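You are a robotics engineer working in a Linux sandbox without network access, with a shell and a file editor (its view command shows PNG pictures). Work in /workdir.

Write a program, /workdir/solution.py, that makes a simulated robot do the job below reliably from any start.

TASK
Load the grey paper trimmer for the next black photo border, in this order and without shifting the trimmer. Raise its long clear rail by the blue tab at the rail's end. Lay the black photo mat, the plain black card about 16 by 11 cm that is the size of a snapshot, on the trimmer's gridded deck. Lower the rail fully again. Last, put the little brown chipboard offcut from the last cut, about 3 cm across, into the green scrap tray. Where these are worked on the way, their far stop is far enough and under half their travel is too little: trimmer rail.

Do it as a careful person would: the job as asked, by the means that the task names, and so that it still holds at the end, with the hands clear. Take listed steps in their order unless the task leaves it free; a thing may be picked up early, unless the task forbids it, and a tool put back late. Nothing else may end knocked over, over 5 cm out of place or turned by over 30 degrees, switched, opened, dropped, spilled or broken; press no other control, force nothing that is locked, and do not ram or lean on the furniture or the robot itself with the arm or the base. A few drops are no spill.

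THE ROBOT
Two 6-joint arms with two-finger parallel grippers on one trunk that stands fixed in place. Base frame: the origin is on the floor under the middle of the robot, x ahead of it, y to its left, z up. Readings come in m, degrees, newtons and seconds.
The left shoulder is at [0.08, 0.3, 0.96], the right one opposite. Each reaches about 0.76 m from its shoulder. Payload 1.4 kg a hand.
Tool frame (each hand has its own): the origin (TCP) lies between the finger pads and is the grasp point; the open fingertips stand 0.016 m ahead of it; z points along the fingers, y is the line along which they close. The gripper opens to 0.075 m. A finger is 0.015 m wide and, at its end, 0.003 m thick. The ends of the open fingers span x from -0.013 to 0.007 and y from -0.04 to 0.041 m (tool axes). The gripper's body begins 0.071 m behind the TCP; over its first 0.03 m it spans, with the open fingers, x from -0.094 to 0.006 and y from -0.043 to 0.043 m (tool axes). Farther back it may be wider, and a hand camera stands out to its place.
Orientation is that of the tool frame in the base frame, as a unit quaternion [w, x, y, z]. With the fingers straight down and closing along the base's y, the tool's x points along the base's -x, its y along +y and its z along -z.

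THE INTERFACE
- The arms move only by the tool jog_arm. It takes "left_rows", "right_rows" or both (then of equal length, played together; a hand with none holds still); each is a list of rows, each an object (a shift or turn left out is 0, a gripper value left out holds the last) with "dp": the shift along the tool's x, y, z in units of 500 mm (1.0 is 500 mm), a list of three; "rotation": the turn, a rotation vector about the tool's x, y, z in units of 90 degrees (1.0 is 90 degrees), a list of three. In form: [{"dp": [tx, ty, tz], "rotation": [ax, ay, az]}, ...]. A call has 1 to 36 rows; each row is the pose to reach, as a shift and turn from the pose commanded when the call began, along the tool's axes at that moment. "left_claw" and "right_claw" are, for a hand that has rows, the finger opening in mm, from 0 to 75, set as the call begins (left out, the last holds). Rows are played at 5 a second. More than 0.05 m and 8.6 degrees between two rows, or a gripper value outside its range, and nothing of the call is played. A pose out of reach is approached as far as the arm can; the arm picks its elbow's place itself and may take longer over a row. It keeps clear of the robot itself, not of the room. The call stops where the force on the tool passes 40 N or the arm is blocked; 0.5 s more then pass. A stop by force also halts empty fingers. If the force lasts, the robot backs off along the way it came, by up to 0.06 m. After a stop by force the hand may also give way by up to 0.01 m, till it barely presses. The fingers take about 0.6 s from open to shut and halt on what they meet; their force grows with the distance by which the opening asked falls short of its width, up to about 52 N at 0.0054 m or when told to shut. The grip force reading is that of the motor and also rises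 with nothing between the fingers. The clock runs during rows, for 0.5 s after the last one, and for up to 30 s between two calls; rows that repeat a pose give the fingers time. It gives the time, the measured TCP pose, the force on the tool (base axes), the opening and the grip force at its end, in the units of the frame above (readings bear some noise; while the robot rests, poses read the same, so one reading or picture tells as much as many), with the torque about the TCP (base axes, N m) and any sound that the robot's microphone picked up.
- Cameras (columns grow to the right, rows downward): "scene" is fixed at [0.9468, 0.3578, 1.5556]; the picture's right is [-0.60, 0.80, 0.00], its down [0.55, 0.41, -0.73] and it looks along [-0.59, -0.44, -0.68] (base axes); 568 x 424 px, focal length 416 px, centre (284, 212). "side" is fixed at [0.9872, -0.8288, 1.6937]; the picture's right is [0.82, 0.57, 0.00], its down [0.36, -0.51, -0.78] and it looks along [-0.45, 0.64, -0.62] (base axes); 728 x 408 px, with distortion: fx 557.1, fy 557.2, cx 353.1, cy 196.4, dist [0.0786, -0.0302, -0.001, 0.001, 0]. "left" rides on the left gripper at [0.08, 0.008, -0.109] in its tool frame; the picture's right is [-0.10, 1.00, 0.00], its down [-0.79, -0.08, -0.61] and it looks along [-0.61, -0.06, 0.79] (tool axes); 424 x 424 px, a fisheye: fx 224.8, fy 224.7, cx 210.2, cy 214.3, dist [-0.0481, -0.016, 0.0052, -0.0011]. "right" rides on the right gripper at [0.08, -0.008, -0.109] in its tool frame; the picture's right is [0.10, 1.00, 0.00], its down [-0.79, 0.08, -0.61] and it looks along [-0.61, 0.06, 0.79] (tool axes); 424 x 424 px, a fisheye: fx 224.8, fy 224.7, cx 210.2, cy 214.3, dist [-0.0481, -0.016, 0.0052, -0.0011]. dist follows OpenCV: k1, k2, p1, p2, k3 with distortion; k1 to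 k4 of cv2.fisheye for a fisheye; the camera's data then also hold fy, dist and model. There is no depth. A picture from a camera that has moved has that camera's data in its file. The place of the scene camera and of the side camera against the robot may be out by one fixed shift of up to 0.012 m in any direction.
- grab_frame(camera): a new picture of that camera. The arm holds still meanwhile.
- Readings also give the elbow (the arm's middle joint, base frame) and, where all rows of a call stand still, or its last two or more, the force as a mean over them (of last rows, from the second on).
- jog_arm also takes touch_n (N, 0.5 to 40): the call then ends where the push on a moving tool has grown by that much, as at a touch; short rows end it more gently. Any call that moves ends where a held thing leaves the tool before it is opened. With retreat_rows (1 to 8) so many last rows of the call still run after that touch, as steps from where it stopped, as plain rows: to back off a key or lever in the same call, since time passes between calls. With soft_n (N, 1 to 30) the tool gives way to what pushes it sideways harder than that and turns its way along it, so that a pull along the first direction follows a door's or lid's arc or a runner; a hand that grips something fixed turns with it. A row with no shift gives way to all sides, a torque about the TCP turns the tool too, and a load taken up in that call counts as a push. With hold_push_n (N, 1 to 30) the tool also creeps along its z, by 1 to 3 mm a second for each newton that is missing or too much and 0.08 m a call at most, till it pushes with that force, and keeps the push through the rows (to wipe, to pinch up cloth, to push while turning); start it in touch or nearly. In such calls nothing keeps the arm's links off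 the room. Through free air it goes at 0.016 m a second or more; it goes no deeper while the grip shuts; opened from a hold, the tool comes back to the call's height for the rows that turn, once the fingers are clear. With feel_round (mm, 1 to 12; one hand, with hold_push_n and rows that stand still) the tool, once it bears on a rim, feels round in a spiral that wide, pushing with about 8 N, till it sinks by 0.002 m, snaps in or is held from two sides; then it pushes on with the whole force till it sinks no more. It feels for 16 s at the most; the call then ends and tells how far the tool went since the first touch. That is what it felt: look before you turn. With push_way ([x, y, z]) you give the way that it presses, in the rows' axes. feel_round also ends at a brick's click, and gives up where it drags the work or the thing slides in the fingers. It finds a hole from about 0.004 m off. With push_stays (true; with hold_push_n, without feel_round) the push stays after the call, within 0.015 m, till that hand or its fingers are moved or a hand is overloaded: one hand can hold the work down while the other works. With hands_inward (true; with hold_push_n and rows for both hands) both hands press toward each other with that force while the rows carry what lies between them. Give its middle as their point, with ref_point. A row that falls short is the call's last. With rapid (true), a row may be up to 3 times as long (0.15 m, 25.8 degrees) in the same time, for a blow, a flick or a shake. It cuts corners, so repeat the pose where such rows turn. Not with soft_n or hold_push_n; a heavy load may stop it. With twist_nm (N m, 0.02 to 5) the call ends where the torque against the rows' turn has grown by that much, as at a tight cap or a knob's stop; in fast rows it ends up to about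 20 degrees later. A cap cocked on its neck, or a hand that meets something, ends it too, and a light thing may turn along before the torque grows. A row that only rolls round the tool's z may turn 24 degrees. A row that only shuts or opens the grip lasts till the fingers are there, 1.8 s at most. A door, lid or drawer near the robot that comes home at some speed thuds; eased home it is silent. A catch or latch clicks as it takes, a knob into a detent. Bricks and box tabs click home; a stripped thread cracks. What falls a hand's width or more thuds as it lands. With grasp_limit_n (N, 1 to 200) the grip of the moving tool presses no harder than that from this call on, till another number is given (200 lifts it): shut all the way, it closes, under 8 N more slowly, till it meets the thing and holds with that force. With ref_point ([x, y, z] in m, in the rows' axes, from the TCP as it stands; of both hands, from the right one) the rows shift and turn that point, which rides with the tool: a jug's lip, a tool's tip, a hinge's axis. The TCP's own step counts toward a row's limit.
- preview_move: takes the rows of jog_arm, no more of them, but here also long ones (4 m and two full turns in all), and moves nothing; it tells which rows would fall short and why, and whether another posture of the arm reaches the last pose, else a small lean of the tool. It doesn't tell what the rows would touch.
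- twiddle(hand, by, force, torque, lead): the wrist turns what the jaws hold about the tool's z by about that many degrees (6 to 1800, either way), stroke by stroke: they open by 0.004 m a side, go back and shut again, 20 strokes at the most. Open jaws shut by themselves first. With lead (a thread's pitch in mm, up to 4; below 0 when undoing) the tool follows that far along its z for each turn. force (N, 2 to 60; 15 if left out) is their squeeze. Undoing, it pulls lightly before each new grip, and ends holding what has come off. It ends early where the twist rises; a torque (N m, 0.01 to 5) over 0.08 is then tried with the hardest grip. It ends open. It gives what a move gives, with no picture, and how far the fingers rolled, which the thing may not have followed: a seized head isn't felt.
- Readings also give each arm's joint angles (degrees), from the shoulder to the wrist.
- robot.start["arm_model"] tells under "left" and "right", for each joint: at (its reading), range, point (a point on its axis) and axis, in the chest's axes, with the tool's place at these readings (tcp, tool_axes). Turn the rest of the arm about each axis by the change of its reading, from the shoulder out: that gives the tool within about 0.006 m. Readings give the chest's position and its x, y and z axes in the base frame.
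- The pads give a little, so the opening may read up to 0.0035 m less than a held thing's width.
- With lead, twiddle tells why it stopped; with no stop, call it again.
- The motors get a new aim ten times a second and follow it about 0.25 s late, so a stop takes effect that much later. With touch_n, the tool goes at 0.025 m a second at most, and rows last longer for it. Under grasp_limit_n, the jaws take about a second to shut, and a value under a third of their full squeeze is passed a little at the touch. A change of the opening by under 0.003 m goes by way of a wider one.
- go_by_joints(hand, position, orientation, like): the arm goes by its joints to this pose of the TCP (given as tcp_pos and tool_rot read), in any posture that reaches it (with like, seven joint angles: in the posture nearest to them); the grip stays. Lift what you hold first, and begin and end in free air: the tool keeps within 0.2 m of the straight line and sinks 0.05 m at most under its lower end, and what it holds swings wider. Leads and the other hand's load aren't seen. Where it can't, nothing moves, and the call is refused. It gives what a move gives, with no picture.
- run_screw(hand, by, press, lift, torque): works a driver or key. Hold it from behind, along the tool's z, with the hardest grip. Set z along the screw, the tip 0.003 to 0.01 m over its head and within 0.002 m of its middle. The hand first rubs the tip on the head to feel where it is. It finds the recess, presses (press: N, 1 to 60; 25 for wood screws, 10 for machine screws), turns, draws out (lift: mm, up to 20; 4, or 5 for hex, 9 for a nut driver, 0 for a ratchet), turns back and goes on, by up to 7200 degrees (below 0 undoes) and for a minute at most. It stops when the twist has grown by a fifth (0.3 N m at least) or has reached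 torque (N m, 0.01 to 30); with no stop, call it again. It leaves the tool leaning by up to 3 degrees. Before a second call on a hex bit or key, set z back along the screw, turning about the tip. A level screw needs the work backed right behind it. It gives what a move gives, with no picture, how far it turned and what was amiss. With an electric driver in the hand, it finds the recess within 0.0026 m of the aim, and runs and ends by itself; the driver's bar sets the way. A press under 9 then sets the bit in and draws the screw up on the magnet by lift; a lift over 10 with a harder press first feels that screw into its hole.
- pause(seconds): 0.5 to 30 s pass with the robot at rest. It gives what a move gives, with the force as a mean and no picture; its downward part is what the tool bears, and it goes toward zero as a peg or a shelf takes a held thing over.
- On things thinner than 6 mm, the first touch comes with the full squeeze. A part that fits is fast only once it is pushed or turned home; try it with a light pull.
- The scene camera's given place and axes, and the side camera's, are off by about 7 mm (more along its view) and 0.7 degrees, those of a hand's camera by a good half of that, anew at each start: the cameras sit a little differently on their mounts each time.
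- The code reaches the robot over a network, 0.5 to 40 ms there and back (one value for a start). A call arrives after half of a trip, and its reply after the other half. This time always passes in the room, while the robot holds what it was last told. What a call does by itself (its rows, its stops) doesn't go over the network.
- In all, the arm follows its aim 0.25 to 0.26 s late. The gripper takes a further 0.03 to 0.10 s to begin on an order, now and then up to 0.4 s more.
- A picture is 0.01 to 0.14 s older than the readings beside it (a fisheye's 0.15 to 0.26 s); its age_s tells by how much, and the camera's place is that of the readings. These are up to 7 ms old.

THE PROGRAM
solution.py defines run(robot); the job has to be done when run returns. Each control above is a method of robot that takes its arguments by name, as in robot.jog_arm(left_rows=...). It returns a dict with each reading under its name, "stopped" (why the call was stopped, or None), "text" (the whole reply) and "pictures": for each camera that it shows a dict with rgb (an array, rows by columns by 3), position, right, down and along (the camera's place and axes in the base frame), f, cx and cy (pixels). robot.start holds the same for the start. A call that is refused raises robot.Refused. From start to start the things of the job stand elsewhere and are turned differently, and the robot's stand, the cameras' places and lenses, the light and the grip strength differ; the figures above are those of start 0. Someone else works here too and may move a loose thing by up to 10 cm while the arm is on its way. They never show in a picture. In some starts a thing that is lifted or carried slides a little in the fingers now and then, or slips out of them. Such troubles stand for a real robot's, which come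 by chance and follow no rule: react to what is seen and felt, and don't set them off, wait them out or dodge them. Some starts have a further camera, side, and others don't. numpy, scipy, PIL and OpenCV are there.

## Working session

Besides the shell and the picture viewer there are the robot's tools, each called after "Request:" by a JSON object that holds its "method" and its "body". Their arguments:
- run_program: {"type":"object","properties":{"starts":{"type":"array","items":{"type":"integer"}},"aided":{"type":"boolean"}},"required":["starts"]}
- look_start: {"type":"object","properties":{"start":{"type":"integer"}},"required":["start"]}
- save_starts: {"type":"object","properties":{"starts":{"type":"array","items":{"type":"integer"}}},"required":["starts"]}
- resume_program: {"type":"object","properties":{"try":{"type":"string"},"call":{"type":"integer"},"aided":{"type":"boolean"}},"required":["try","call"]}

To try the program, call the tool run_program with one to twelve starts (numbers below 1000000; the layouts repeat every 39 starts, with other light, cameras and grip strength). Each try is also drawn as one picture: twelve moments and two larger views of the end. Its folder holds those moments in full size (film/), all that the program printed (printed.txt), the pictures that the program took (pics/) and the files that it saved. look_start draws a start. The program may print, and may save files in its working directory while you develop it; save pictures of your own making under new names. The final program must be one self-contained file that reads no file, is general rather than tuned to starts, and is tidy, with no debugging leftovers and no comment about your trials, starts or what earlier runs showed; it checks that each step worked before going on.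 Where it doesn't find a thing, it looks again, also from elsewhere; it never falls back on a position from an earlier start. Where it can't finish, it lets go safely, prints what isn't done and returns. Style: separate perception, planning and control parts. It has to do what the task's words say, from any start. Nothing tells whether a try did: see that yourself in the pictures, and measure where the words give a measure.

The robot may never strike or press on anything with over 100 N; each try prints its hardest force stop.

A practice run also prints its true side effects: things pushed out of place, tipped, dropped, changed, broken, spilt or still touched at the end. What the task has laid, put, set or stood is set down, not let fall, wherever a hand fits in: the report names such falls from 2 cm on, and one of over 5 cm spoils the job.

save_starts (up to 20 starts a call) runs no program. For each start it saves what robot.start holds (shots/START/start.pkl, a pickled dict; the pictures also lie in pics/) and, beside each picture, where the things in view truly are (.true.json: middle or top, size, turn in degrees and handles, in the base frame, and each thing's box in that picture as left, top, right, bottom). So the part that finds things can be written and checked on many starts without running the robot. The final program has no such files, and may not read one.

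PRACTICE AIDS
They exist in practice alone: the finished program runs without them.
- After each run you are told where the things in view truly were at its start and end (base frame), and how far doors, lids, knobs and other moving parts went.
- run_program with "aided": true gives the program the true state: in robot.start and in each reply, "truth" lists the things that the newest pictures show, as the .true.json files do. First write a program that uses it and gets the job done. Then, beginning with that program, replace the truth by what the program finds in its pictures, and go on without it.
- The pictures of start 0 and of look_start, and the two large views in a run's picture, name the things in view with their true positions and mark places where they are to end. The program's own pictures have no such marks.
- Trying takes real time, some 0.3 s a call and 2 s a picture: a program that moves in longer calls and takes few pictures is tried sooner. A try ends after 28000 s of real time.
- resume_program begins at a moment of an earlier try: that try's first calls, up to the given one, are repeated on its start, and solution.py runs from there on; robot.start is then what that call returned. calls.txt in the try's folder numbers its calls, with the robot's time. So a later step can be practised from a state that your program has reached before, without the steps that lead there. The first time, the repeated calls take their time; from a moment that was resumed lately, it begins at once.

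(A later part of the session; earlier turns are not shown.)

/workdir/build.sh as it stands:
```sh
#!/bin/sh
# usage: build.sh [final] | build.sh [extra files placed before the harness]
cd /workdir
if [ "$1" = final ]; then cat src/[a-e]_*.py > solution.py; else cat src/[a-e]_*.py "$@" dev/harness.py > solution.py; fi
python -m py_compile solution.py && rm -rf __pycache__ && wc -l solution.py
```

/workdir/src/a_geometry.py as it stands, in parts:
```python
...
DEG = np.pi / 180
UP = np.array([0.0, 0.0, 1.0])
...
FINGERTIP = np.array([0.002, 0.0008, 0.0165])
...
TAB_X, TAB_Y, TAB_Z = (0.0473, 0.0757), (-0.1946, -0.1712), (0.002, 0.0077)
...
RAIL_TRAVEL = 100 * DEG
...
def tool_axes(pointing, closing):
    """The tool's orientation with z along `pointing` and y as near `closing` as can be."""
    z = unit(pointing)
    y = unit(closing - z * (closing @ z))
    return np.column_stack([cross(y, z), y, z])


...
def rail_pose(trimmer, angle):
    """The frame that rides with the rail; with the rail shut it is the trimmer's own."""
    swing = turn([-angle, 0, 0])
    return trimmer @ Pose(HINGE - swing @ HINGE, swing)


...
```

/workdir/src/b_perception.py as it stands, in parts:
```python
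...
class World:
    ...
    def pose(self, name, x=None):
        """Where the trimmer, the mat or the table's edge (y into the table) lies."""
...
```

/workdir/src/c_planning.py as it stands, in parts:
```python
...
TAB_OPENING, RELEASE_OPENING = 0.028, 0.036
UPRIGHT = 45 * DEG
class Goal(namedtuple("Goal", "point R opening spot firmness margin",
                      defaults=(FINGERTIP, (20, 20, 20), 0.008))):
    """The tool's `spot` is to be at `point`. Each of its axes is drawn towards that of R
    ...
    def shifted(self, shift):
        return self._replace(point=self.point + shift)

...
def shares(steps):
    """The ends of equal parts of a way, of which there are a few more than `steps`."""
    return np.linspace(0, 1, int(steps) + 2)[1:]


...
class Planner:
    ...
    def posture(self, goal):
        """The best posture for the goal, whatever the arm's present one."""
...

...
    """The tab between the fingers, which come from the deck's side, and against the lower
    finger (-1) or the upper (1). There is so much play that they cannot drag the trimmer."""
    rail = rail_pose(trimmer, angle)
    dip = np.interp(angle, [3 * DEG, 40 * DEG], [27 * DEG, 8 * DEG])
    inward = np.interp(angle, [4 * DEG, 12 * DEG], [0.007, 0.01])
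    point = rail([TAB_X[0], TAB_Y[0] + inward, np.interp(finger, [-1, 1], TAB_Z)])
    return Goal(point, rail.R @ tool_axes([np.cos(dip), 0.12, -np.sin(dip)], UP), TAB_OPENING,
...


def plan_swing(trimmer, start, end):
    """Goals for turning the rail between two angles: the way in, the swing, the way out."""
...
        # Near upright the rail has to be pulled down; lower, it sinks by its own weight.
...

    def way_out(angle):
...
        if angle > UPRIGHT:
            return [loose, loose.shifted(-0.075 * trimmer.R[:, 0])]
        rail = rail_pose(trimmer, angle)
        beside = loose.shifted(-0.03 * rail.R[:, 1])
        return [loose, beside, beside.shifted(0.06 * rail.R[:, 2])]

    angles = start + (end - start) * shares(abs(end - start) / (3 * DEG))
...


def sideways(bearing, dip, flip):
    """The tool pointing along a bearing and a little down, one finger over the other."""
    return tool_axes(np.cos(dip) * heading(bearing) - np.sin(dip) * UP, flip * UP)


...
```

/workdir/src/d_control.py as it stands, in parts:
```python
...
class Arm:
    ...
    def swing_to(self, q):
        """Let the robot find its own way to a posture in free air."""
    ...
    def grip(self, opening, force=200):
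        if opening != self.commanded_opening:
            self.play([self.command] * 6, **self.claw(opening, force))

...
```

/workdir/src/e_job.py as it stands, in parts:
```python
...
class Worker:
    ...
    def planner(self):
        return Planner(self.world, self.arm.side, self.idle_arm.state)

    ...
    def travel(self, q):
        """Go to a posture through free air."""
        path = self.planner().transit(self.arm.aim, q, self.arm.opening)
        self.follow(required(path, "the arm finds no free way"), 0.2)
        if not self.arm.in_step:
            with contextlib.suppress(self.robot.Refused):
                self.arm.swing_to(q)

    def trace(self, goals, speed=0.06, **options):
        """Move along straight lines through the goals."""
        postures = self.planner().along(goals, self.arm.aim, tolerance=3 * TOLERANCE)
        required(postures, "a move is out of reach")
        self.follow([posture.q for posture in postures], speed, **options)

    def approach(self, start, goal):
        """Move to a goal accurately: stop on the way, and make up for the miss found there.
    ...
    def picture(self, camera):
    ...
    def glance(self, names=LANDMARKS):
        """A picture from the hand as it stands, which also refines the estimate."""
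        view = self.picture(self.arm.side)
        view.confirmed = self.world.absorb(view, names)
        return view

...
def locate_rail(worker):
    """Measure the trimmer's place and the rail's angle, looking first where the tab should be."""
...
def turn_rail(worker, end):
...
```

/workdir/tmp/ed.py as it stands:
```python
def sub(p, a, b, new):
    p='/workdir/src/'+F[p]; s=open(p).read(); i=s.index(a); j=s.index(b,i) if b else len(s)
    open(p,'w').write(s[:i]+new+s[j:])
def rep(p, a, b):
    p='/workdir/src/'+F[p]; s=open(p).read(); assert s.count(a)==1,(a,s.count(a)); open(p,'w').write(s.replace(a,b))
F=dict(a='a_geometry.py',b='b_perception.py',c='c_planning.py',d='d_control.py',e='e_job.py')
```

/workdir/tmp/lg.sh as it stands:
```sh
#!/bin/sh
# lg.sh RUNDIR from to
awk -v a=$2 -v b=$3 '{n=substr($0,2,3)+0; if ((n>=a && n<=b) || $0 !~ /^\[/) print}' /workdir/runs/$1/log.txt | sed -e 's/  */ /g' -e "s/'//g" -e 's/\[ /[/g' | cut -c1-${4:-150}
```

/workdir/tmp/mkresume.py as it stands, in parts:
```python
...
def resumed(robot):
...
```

```bash
cd /workdir/tmp && cat > b1.py <<'EOF'
def run(robot):
    w=resumed(robot); world=w.world; arm=w.arm
    way_in = plan_swing(world.pose("trimmer"), 0, RAIL_TRAVEL)[0]
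    w.travel(w.planner().posture(way_in[0]).q); arm.grip(TAB_OPENING); w.trace(way_in[:-1]); w.glance()
    way_in, swing, way_out = plan_swing(world.pose("trimmer"), 0, RAIL_TRAVEL)
    world.rail_angle=None
    at=w.approach(*way_in[-2:]); w.picture("scene")
    G=[at,*swing]
    for a,b in ((0,2),(2,6),(6,13),(13,22),(22,30),(30,len(G)-1)):
        w.trace(G[a:b+1],0.05); w.picture("scene")
EOF
python mkresume.py 038_start49 24 b1.py
```

```text
1924 solution.py
```

Request:
{"method": "resume_program", "body": {"try": "038_start49", "call": 24, "aided": true}}

```text
start 49: the program ran to its end; ended at 91 s after 19 calls; force stops 0; side effects: trimmer rail is still touched; picture: runs/039_start49/film.png
truly, at the start (base frame, m): trimmer rail middle [0.595, -0.002, 0.774], turned to -0.0 degrees (shut 0.0, open 100.0); black photo mat middle [0.417, 0.233, 0.762], its own corners [[0.323, 0.254, 0.76], [0.432, 0.137, 0.76], [0.512, 0.212, 0.76], [0.403, 0.329, 0.76]], 100% lying open; trimmer deck top [0.563, 0.045, 0.771], turned -45.0 degrees; chipboard offcut middle [0.457, 0.356, 0.761], turned -125.0 degrees; green scrap tray middle [0.557, 0.451, 0.775], turned 46.0 degrees; beach snapshot middle [0.283, 0.396, 0.762], its own corners [[0.192, 0.407, 0.76], [0.307, 0.308, 0.76], [0.374, 0.385, 0.76], [0.259, 0.484, 0.761]], 100% lying open; swing-out ruler middle [0.496, 0.133, 0.768], turned to 0.0 degrees (shut 0.0, open 90.0); hills snapshot middle [0.428, 0.498, 0.762], its own corners [[0.339, 0.521, 0.76], [0.441, 0.408, 0.76], [0.516, 0.476, 0.76], [0.415, 0.589, 0.76]], 100% lying open; paper trimmer middle [0.563, 0.051, 0.77], turned -45.0 degrees; rubber brayer middle [0.388, 0.637, 0.772], turned -42.0 degrees;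 width stop middle [0.689, 0.152, 0.779], slid to 0.0 (shut 0.0, open 0.09); fern card middle [0.72, 0.366, 0.763], its own corners [[0.671, 0.327, 0.76], [0.744, 0.307, 0.763], [0.77, 0.406, 0.762], [0.697, 0.425, 0.76]], 100% lying open; journal card middle [0.513, 0.633, 0.761], its own corners [[0.45, 0.621, 0.76], [0.506, 0.57, 0.76], [0.575, 0.645, 0.76], [0.519, 0.696, 0.76]], 100% lying open; narrow black mat middle [0.597, 0.619, 0.761], its own corners [[0.515, 0.552, 0.76], [0.536, 0.532, 0.76], [0.68, 0.686, 0.76], [0.659, 0.705, 0.76]], 100% lying open; rubber roller middle [0.438, 0.693, 0.776], turned to -0.1 degrees (shut 0.0, open 360.0); black feather die-cut middle [0.793, 0.369, 0.763], turned -25.0 degrees
truly, at the end (base frame, m): trimmer rail middle [0.744, 0.147, 0.97], turned to 98.7 degrees (shut 0.0, open 100.0); black photo mat middle [0.417, 0.233, 0.762], its own corners [[0.323, 0.254, 0.76], [0.432, 0.137, 0.76], [0.512, 0.212, 0.76], [0.403, 0.329, 0.76]], 100% lying open; trimmer deck top [0.564, 0.042, 0.771], turned -44.0 degrees; chipboard offcut middle [0.457, 0.356, 0.761], turned -125.0 degrees; green scrap tray middle [0.557, 0.451, 0.775], turned 46.0 degrees; width stop middle [0.689, 0.151, 0.779], slid to 0.0 (shut 0.0, open 0.09); orange wheel-print strip middle [0.899, 0.242, 0.766], its own corners [[0.798, 0.227, 0.765], [1.0, 0.234, 0.766], [0.999, 0.257, 0.766], [0.797, 0.25, 0.765]], 100% lying open; fern card middle [0.72, 0.366, 0.763], its own corners [[0.671, 0.327, 0.76], [0.744, 0.307, 0.763], [0.77, 0.406, 0.762], [0.697, 0.425, 0.76]], 100% lying open; big sheet of black cardstock middle [0.955, 0.18, 0.764], its own corners [[0.797, 0.261, 0.765], [0.813, 0.073, 0.763], [1.112, 0.099, 0.763], [1.097, 0.287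, 0.765]], 100% lying open; black feather die-cut middle [0.793, 0.369, 0.763], turned -25.0 degrees; black compass die-cut middle [0.827, 0.378, 0.763], turned -48.0 degrees; paper trimmer middle [0.564, 0.048, 0.77], turned -44.0 degrees
truly, parts that move: trimmer rail turns from 0 (shut) to 100 (open) degrees: -0 at the start, -0 to 98.7 on the way, 98.7 at the end; swing-out ruler turns from 0 (shut) to 90 (open) degrees: 0 at the start, 0 to 0 on the way, 0 at the end; width stop slides from 0 (shut) to 90 (open) mm: 0 at the start, 0 to 0 on the way, 0 at the end; rubber roller turns from 0 (shut) to 360 (open) degrees: -0.1 at the start, -0.1 to -0.1 on the way, -0.1 at the end
```

```bash
cd /workdir/tmp && ./lg.sh 039_start49 4 33 120 | grep -v -E "absorb|photo mat|offcut|tray"
```

```text
[4 63] TRUE trimmer rail {now: -0.0}
[4 63] TRUE trimmer deck {top: [0.563, 0.045, 0.771], yaw: -45.0}
[5 65] approach>trace l tip [62.6 -198. 0.3] miss [-4.1 0. -8.3] F [1.3, -3.7, -3.0] w 28.2 0.1 
[6 67] approach>trace l tip [67.4 -197.1 2.6] miss [-3. -11.5 -10.2] F [-2.0, -0.6, -2.0] w 28.2 0.1 
[8 70] trace l tip [60.1 -184.1 38.4] miss [-6.8 -0.1 -16. ] F [1.7, -3.0, -3.2] w 28.2 0.1 
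[9 70] TRUE trimmer rail {now: 2.4}
[9 70] TRUE trimmer deck {top: [0.564, 0.045, 0.771], yaw: -45.0}
[10 73] trace l tip [60. -170.9 111.4] miss [-6.1 -3.7 -17. ] F [1.0, -3.8, -2.1] w 28.2 0.5 
[11 73] TRUE trimmer rail {now: 14.0}
[12 77] trace l tip [63.7 -113.6 234.1] miss [-0.8 -7.7 -11.7] F [-1.4, -1.1, -2.4] w 28.2 0.4 
[13 77] TRUE trimmer rail {now: 35.3}
[13 77] TRUE trimmer deck {top: [0.564, 0.043, 0.771], yaw: -44.0}
[14 82] trace l tip [65.1 19.1 346.2] miss [0.6 -5.4 -2.3] F [-6.2, 1.5, -1.9] w 28.2 0.5 
[15 82] TRUE trimmer rail {now: 63.1}
[15 82] TRUE trimmer deck {top: [0.564, 0.042, 0.771], yaw: -44.0}
[16 88] trace l tip [65.2 166.4 385.9] miss [1.4 -2.6 -0. ] F [-8.0, -0.4, -0.7] w 28.2 0.2 
[17 88] TRUE trimmer rail {now: 87.0}
[18 91] trace l tip [60.5 243.2 384.9] miss [0.2 -3.5 2.4] F [-7.1, 0.3, -0.2] w 28.2 0.1 
[19 91] TRUE trimmer rail {now: 98.7}
[19 91] END cpu 3
```

```bash
cd /workdir/tmp && cat > e1.py <<'EOF'
from ed import *
sub('c', 'def rail_goal(', 'def sideways(', '''def rail_goal(trimmer, angle, finger, bite):
    """The tab between the fingers, which come from the deck's side, and against the lower
    finger (-1) or the upper (1). There is so much play that they cannot drag the trimmer."""
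    rail = rail_pose(trimmer, angle)
    dip = np.interp(angle, [3 * DEG, 40 * DEG], [27 * DEG, 8 * DEG])
    inward = np.interp(angle, [4 * DEG, 12 * DEG], [0.007, 0.01])
    point = rail([TAB_X[0], TAB_Y[0] + inward, np.interp(finger, [-1, 1], TAB_Z)])
    return Goal(point, rail.R @ tool_axes([np.cos(dip), 0.12, -np.sin(dip)], UP), TAB_OPENING,
                FINGERTIP + [0, finger * TAB_OPENING / 2, -bite], (2, 5, 2), 0.006)


def plan_swing(trimmer, start, end):
    """Goals for turning the rail between two angles: the way in, the swing, the way out."""
    def at(angle):
        # Near upright the rail has to be pulled down; lower, it sinks by its own weight.
        finger = -1 if end > start else np.interp(angle, [45 * DEG, 85 * DEG], [-1, 1])
        # The fingers draw back as they go, so that their friction offsets their sideways push.
        bite = np.interp(abs(angle - start), [0, RAIL_TRAVEL], [0.017, 0.01])
        return rail_goal(trimmer, angle, finger, bite)

    def way_out(angle):
        loose = at(angle - 1.2 * DEG)
        if angle > UPRIGHT:
            return [loose, loose.shifted(-0.075 * trimmer.R[:, 0])]
        rail = rail_pose(trimmer, angle)
        beside = loose.shifted(-0.03 * rail.R[:, 1])
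        return [loose, beside, beside.shifted(0.06 * rail.R[:, 2])]

    angles = start + (end - start) * shares(abs(end - start) / (3 * DEG))
    return way_out(start)[::-1], [at(angle) for angle in angles], way_out(end)


''')
EOF
python e1.py; cat > b1.py <<'EOF'
def run(robot):
    w=resumed(robot); w.arm.swing_to(w.arm.q)
    turn_rail(w,RAIL_TRAVEL); locate_rail(w); turn_rail(w,0.0); w.picture("scene")
EOF
python mkresume.py 038_start49 24 b1.py
```

```text
1920 solution.py
```

Request:
{"method": "resume_program", "body": {"try": "038_start49", "call": 24, "aided": true}}

```text
start 49: the program ran to its end; ended at 135 s after 28 calls; force stops 0; side effects: none; picture: runs/040_start49/film.png
truly, at the start (base frame, m): trimmer rail middle [0.595, -0.002, 0.774], turned to -0.0 degrees (shut 0.0, open 100.0); black photo mat middle [0.417, 0.233, 0.762], its own corners [[0.323, 0.254, 0.76], [0.432, 0.137, 0.76], [0.512, 0.212, 0.76], [0.403, 0.329, 0.76]], 100% lying open; trimmer deck top [0.563, 0.045, 0.771], turned -45.0 degrees; chipboard offcut middle [0.457, 0.356, 0.761], turned -125.0 degrees; green scrap tray middle [0.557, 0.451, 0.775], turned 46.0 degrees; beach snapshot middle [0.283, 0.396, 0.762], its own corners [[0.192, 0.407, 0.76], [0.307, 0.308, 0.76], [0.374, 0.385, 0.76], [0.259, 0.484, 0.761]], 100% lying open; swing-out ruler middle [0.496, 0.133, 0.768], turned to 0.0 degrees (shut 0.0, open 90.0); hills snapshot middle [0.428, 0.498, 0.762], its own corners [[0.339, 0.521, 0.76], [0.441, 0.408, 0.76], [0.516, 0.476, 0.76], [0.415, 0.589, 0.76]], 100% lying open; paper trimmer middle [0.563, 0.051, 0.77], turned -45.0 degrees; rubber brayer middle [0.388, 0.637, 0.772], turned -42.0 degrees; width stop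 middle [0.689, 0.152, 0.779], slid to 0.0 (shut 0.0, open 0.09); fern card middle [0.72, 0.366, 0.763], its own corners [[0.671, 0.327, 0.76], [0.744, 0.307, 0.763], [0.77, 0.406, 0.762], [0.697, 0.425, 0.76]], 100% lying open; journal card middle [0.513, 0.633, 0.761], its own corners [[0.45, 0.621, 0.76], [0.506, 0.57, 0.76], [0.575, 0.645, 0.76], [0.519, 0.696, 0.76]], 100% lying open; narrow black mat middle [0.597, 0.619, 0.761], its own corners [[0.515, 0.552, 0.76], [0.536, 0.532, 0.76], [0.68, 0.686, 0.76], [0.659, 0.705, 0.76]], 100% lying open; rubber roller middle [0.438, 0.693, 0.776], turned to -0.1 degrees (shut 0.0, open 360.0); black feather die-cut middle [0.793, 0.369, 0.763], turned -25.0 degrees
truly, at the end (base frame, m): trimmer rail middle [0.595, -0.002, 0.774], turned to -0.0 degrees (shut 0.0, open 100.0); black photo mat middle [0.417, 0.233, 0.762], its own corners [[0.323, 0.254, 0.76], [0.432, 0.137, 0.76], [0.512, 0.212, 0.76], [0.403, 0.329, 0.76]], 100% lying open; trimmer deck top [0.564, 0.044, 0.771], turned -45.0 degrees; chipboard offcut middle [0.457, 0.356, 0.761], turned -125.0 degrees; green scrap tray middle [0.557, 0.451, 0.775], turned 46.0 degrees; paper trimmer middle [0.563, 0.05, 0.77], turned -45.0 degrees; swing-out ruler middle [0.496, 0.132, 0.768], turned to 0.0 degrees (shut 0.0, open 90.0); width stop middle [0.689, 0.152, 0.779], slid to 0.0 (shut 0.0, open 0.09)
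truly, parts that move: trimmer rail turns from 0 (shut) to 100 (open) degrees: -0 at the start, -0 to 98.9 on the way, -0 at the end; swing-out ruler turns from 0 (shut) to 90 (open) degrees: 0 at the start, 0 to 0 on the way, 0 at the end; width stop slides from 0 (shut) to 90 (open) mm: 0 at the start, 0 to 0 on the way, 0 at the end; rubber roller turns from 0 (shut) to 360 (open) degrees: -0.1 at the start, -0.1 to -0.1 on the way, -0.1 at the end
```

```bash
cd /workdir/tmp && ./lg.sh 040_start49 4 43 120 | grep -v -E "absorb|photo mat|offcut|tray|locate_rail"
```

```text
[4 64] turn_rail>trace l tip [67.9 -214.8 7.8] miss [-0.3 0.5 0.8] F [-1.5, 2.6, 1.7] w 28.2 0.0 
[5 64] TRUE trimmer rail {now: -0.0}
[5 64] TRUE trimmer deck {top: [0.563, 0.045, 0.771], yaw: -45.0}
[6 66] turn_rail>approach>trace l tip [67.6 -198.2 5. ] miss [-0.9 -0.3 -2.8] F [1.3, -4.1, -4.4] w 28.2 0.0 
[7 68] turn_rail>approach>trace l tip [68.3 -184.4 7.5] miss [-1. 0.2 -2.5] F [1.1, -3.8, -3.0] w 28.2 0.1 
[8 78] turn_rail>trace l tip [62.8 -37.4 311.8] miss [9.2 -283.9 -69.9] F [1.0, -0.5, 1.3] w 28.2 0.4 
[9 85] turn_rail>trace l tip [56.6 243.3 382.9] miss [0.5 -2.4 1.9] F [-14.8, -0.3, -2.8] w 28.2 0.1 
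[10 86] turn_rail>trace l tip [55.9 244.9 384.9] miss [-0.2 -0.7 4.1] F [-1.8, -0.2, 0.0] w 28.2 0.0 
[11 88] turn_rail>grip l tip [55.7 244.8 385.7] miss [-0.3 -0.7 4.7] F [-1.6, -0.7, 2.1] w 56.1 0.0 
[12 92] turn_rail>trace l tip [-15. 236.9 373.7] miss [0.5 0.6 -7.2] F [4.6, 0.4, 0.4] w 56.1 0.0 
[15 99] TRUE trimmer rail {now: 98.9}
[15 99] TRUE trimmer deck {top: [0.564, 0.045, 0.771], yaw: -45.0}
[19 104] measure_rail => 1.733 0.2s
[20 106] turn_rail>travel l tip [-13.8 209.8 388.2] miss [-0.5 -0.8 4.2] F [-2.1, 0.2, -0.2] w 75.1 0.0 
[21 107] turn_rail>trace l tip [-12.9 210. 382.1] miss [-0.3 0. -1.9] F [-3.3, 0.2, 0.2] w 75.1 0.0 
[22 110] turn_rail>approach>trace l tip [33. 211.1 388.5] miss [0.6 -0.5 2.3] F [-2.7, 0.3, 0.9] w 75.1 0.2 
[23 113] turn_rail>approach>trace l tip [63.1 213. 387.3] miss [-0. -0.1 1.2] F [-7.8, 0.6, -1.2] w 75.1 0.0 
[24 115] turn_rail>grip l tip [63.9 213.7 386.1] miss [0.8 0.6 0.1] F [2.2, 0.6, 1.8] w 28.6 0.1 
[25 124] turn_rail>trace l tip [61.9 -62.6 288.4] miss [-1.7 121.7 270.7] F [2.4, -0.7, 2.7] w 28.6 0.0 
[26 132] turn_rail>trace l tip [62.4 -184.6 19.2] miss [0. 0. 0.7] F [-0.9, 3.1, 2.6] w 28.6 0.1 
[27 135] turn_rail>trace l tip [61.3 -216.6 66.7] miss [-1.4 -0.6 -3.9] F [2.8, -3.1, -3.3] w 28.6 0.0 
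[28 135] TRUE trimmer rail {now: -0.0}
[28 135] TRUE trimmer deck {top: [0.564, 0.044, 0.771], yaw: -45.0}
[28 135] END cpu 7
```

```bash
cd /workdir && for r in runs/03[2678]_*; do ls $r/pics 2>/dev/null | grep -q side || echo "no side: $r"; done; for s in shots/*; do ls $s/pics | grep -q side || echo "no side $s"; done; du -sh runs; df -h /workdir | tail -1; ./build.sh
```

```text
4.2G	runs
/dev/vda        252G  7.9G   74G  10% /
1906 solution.py
```

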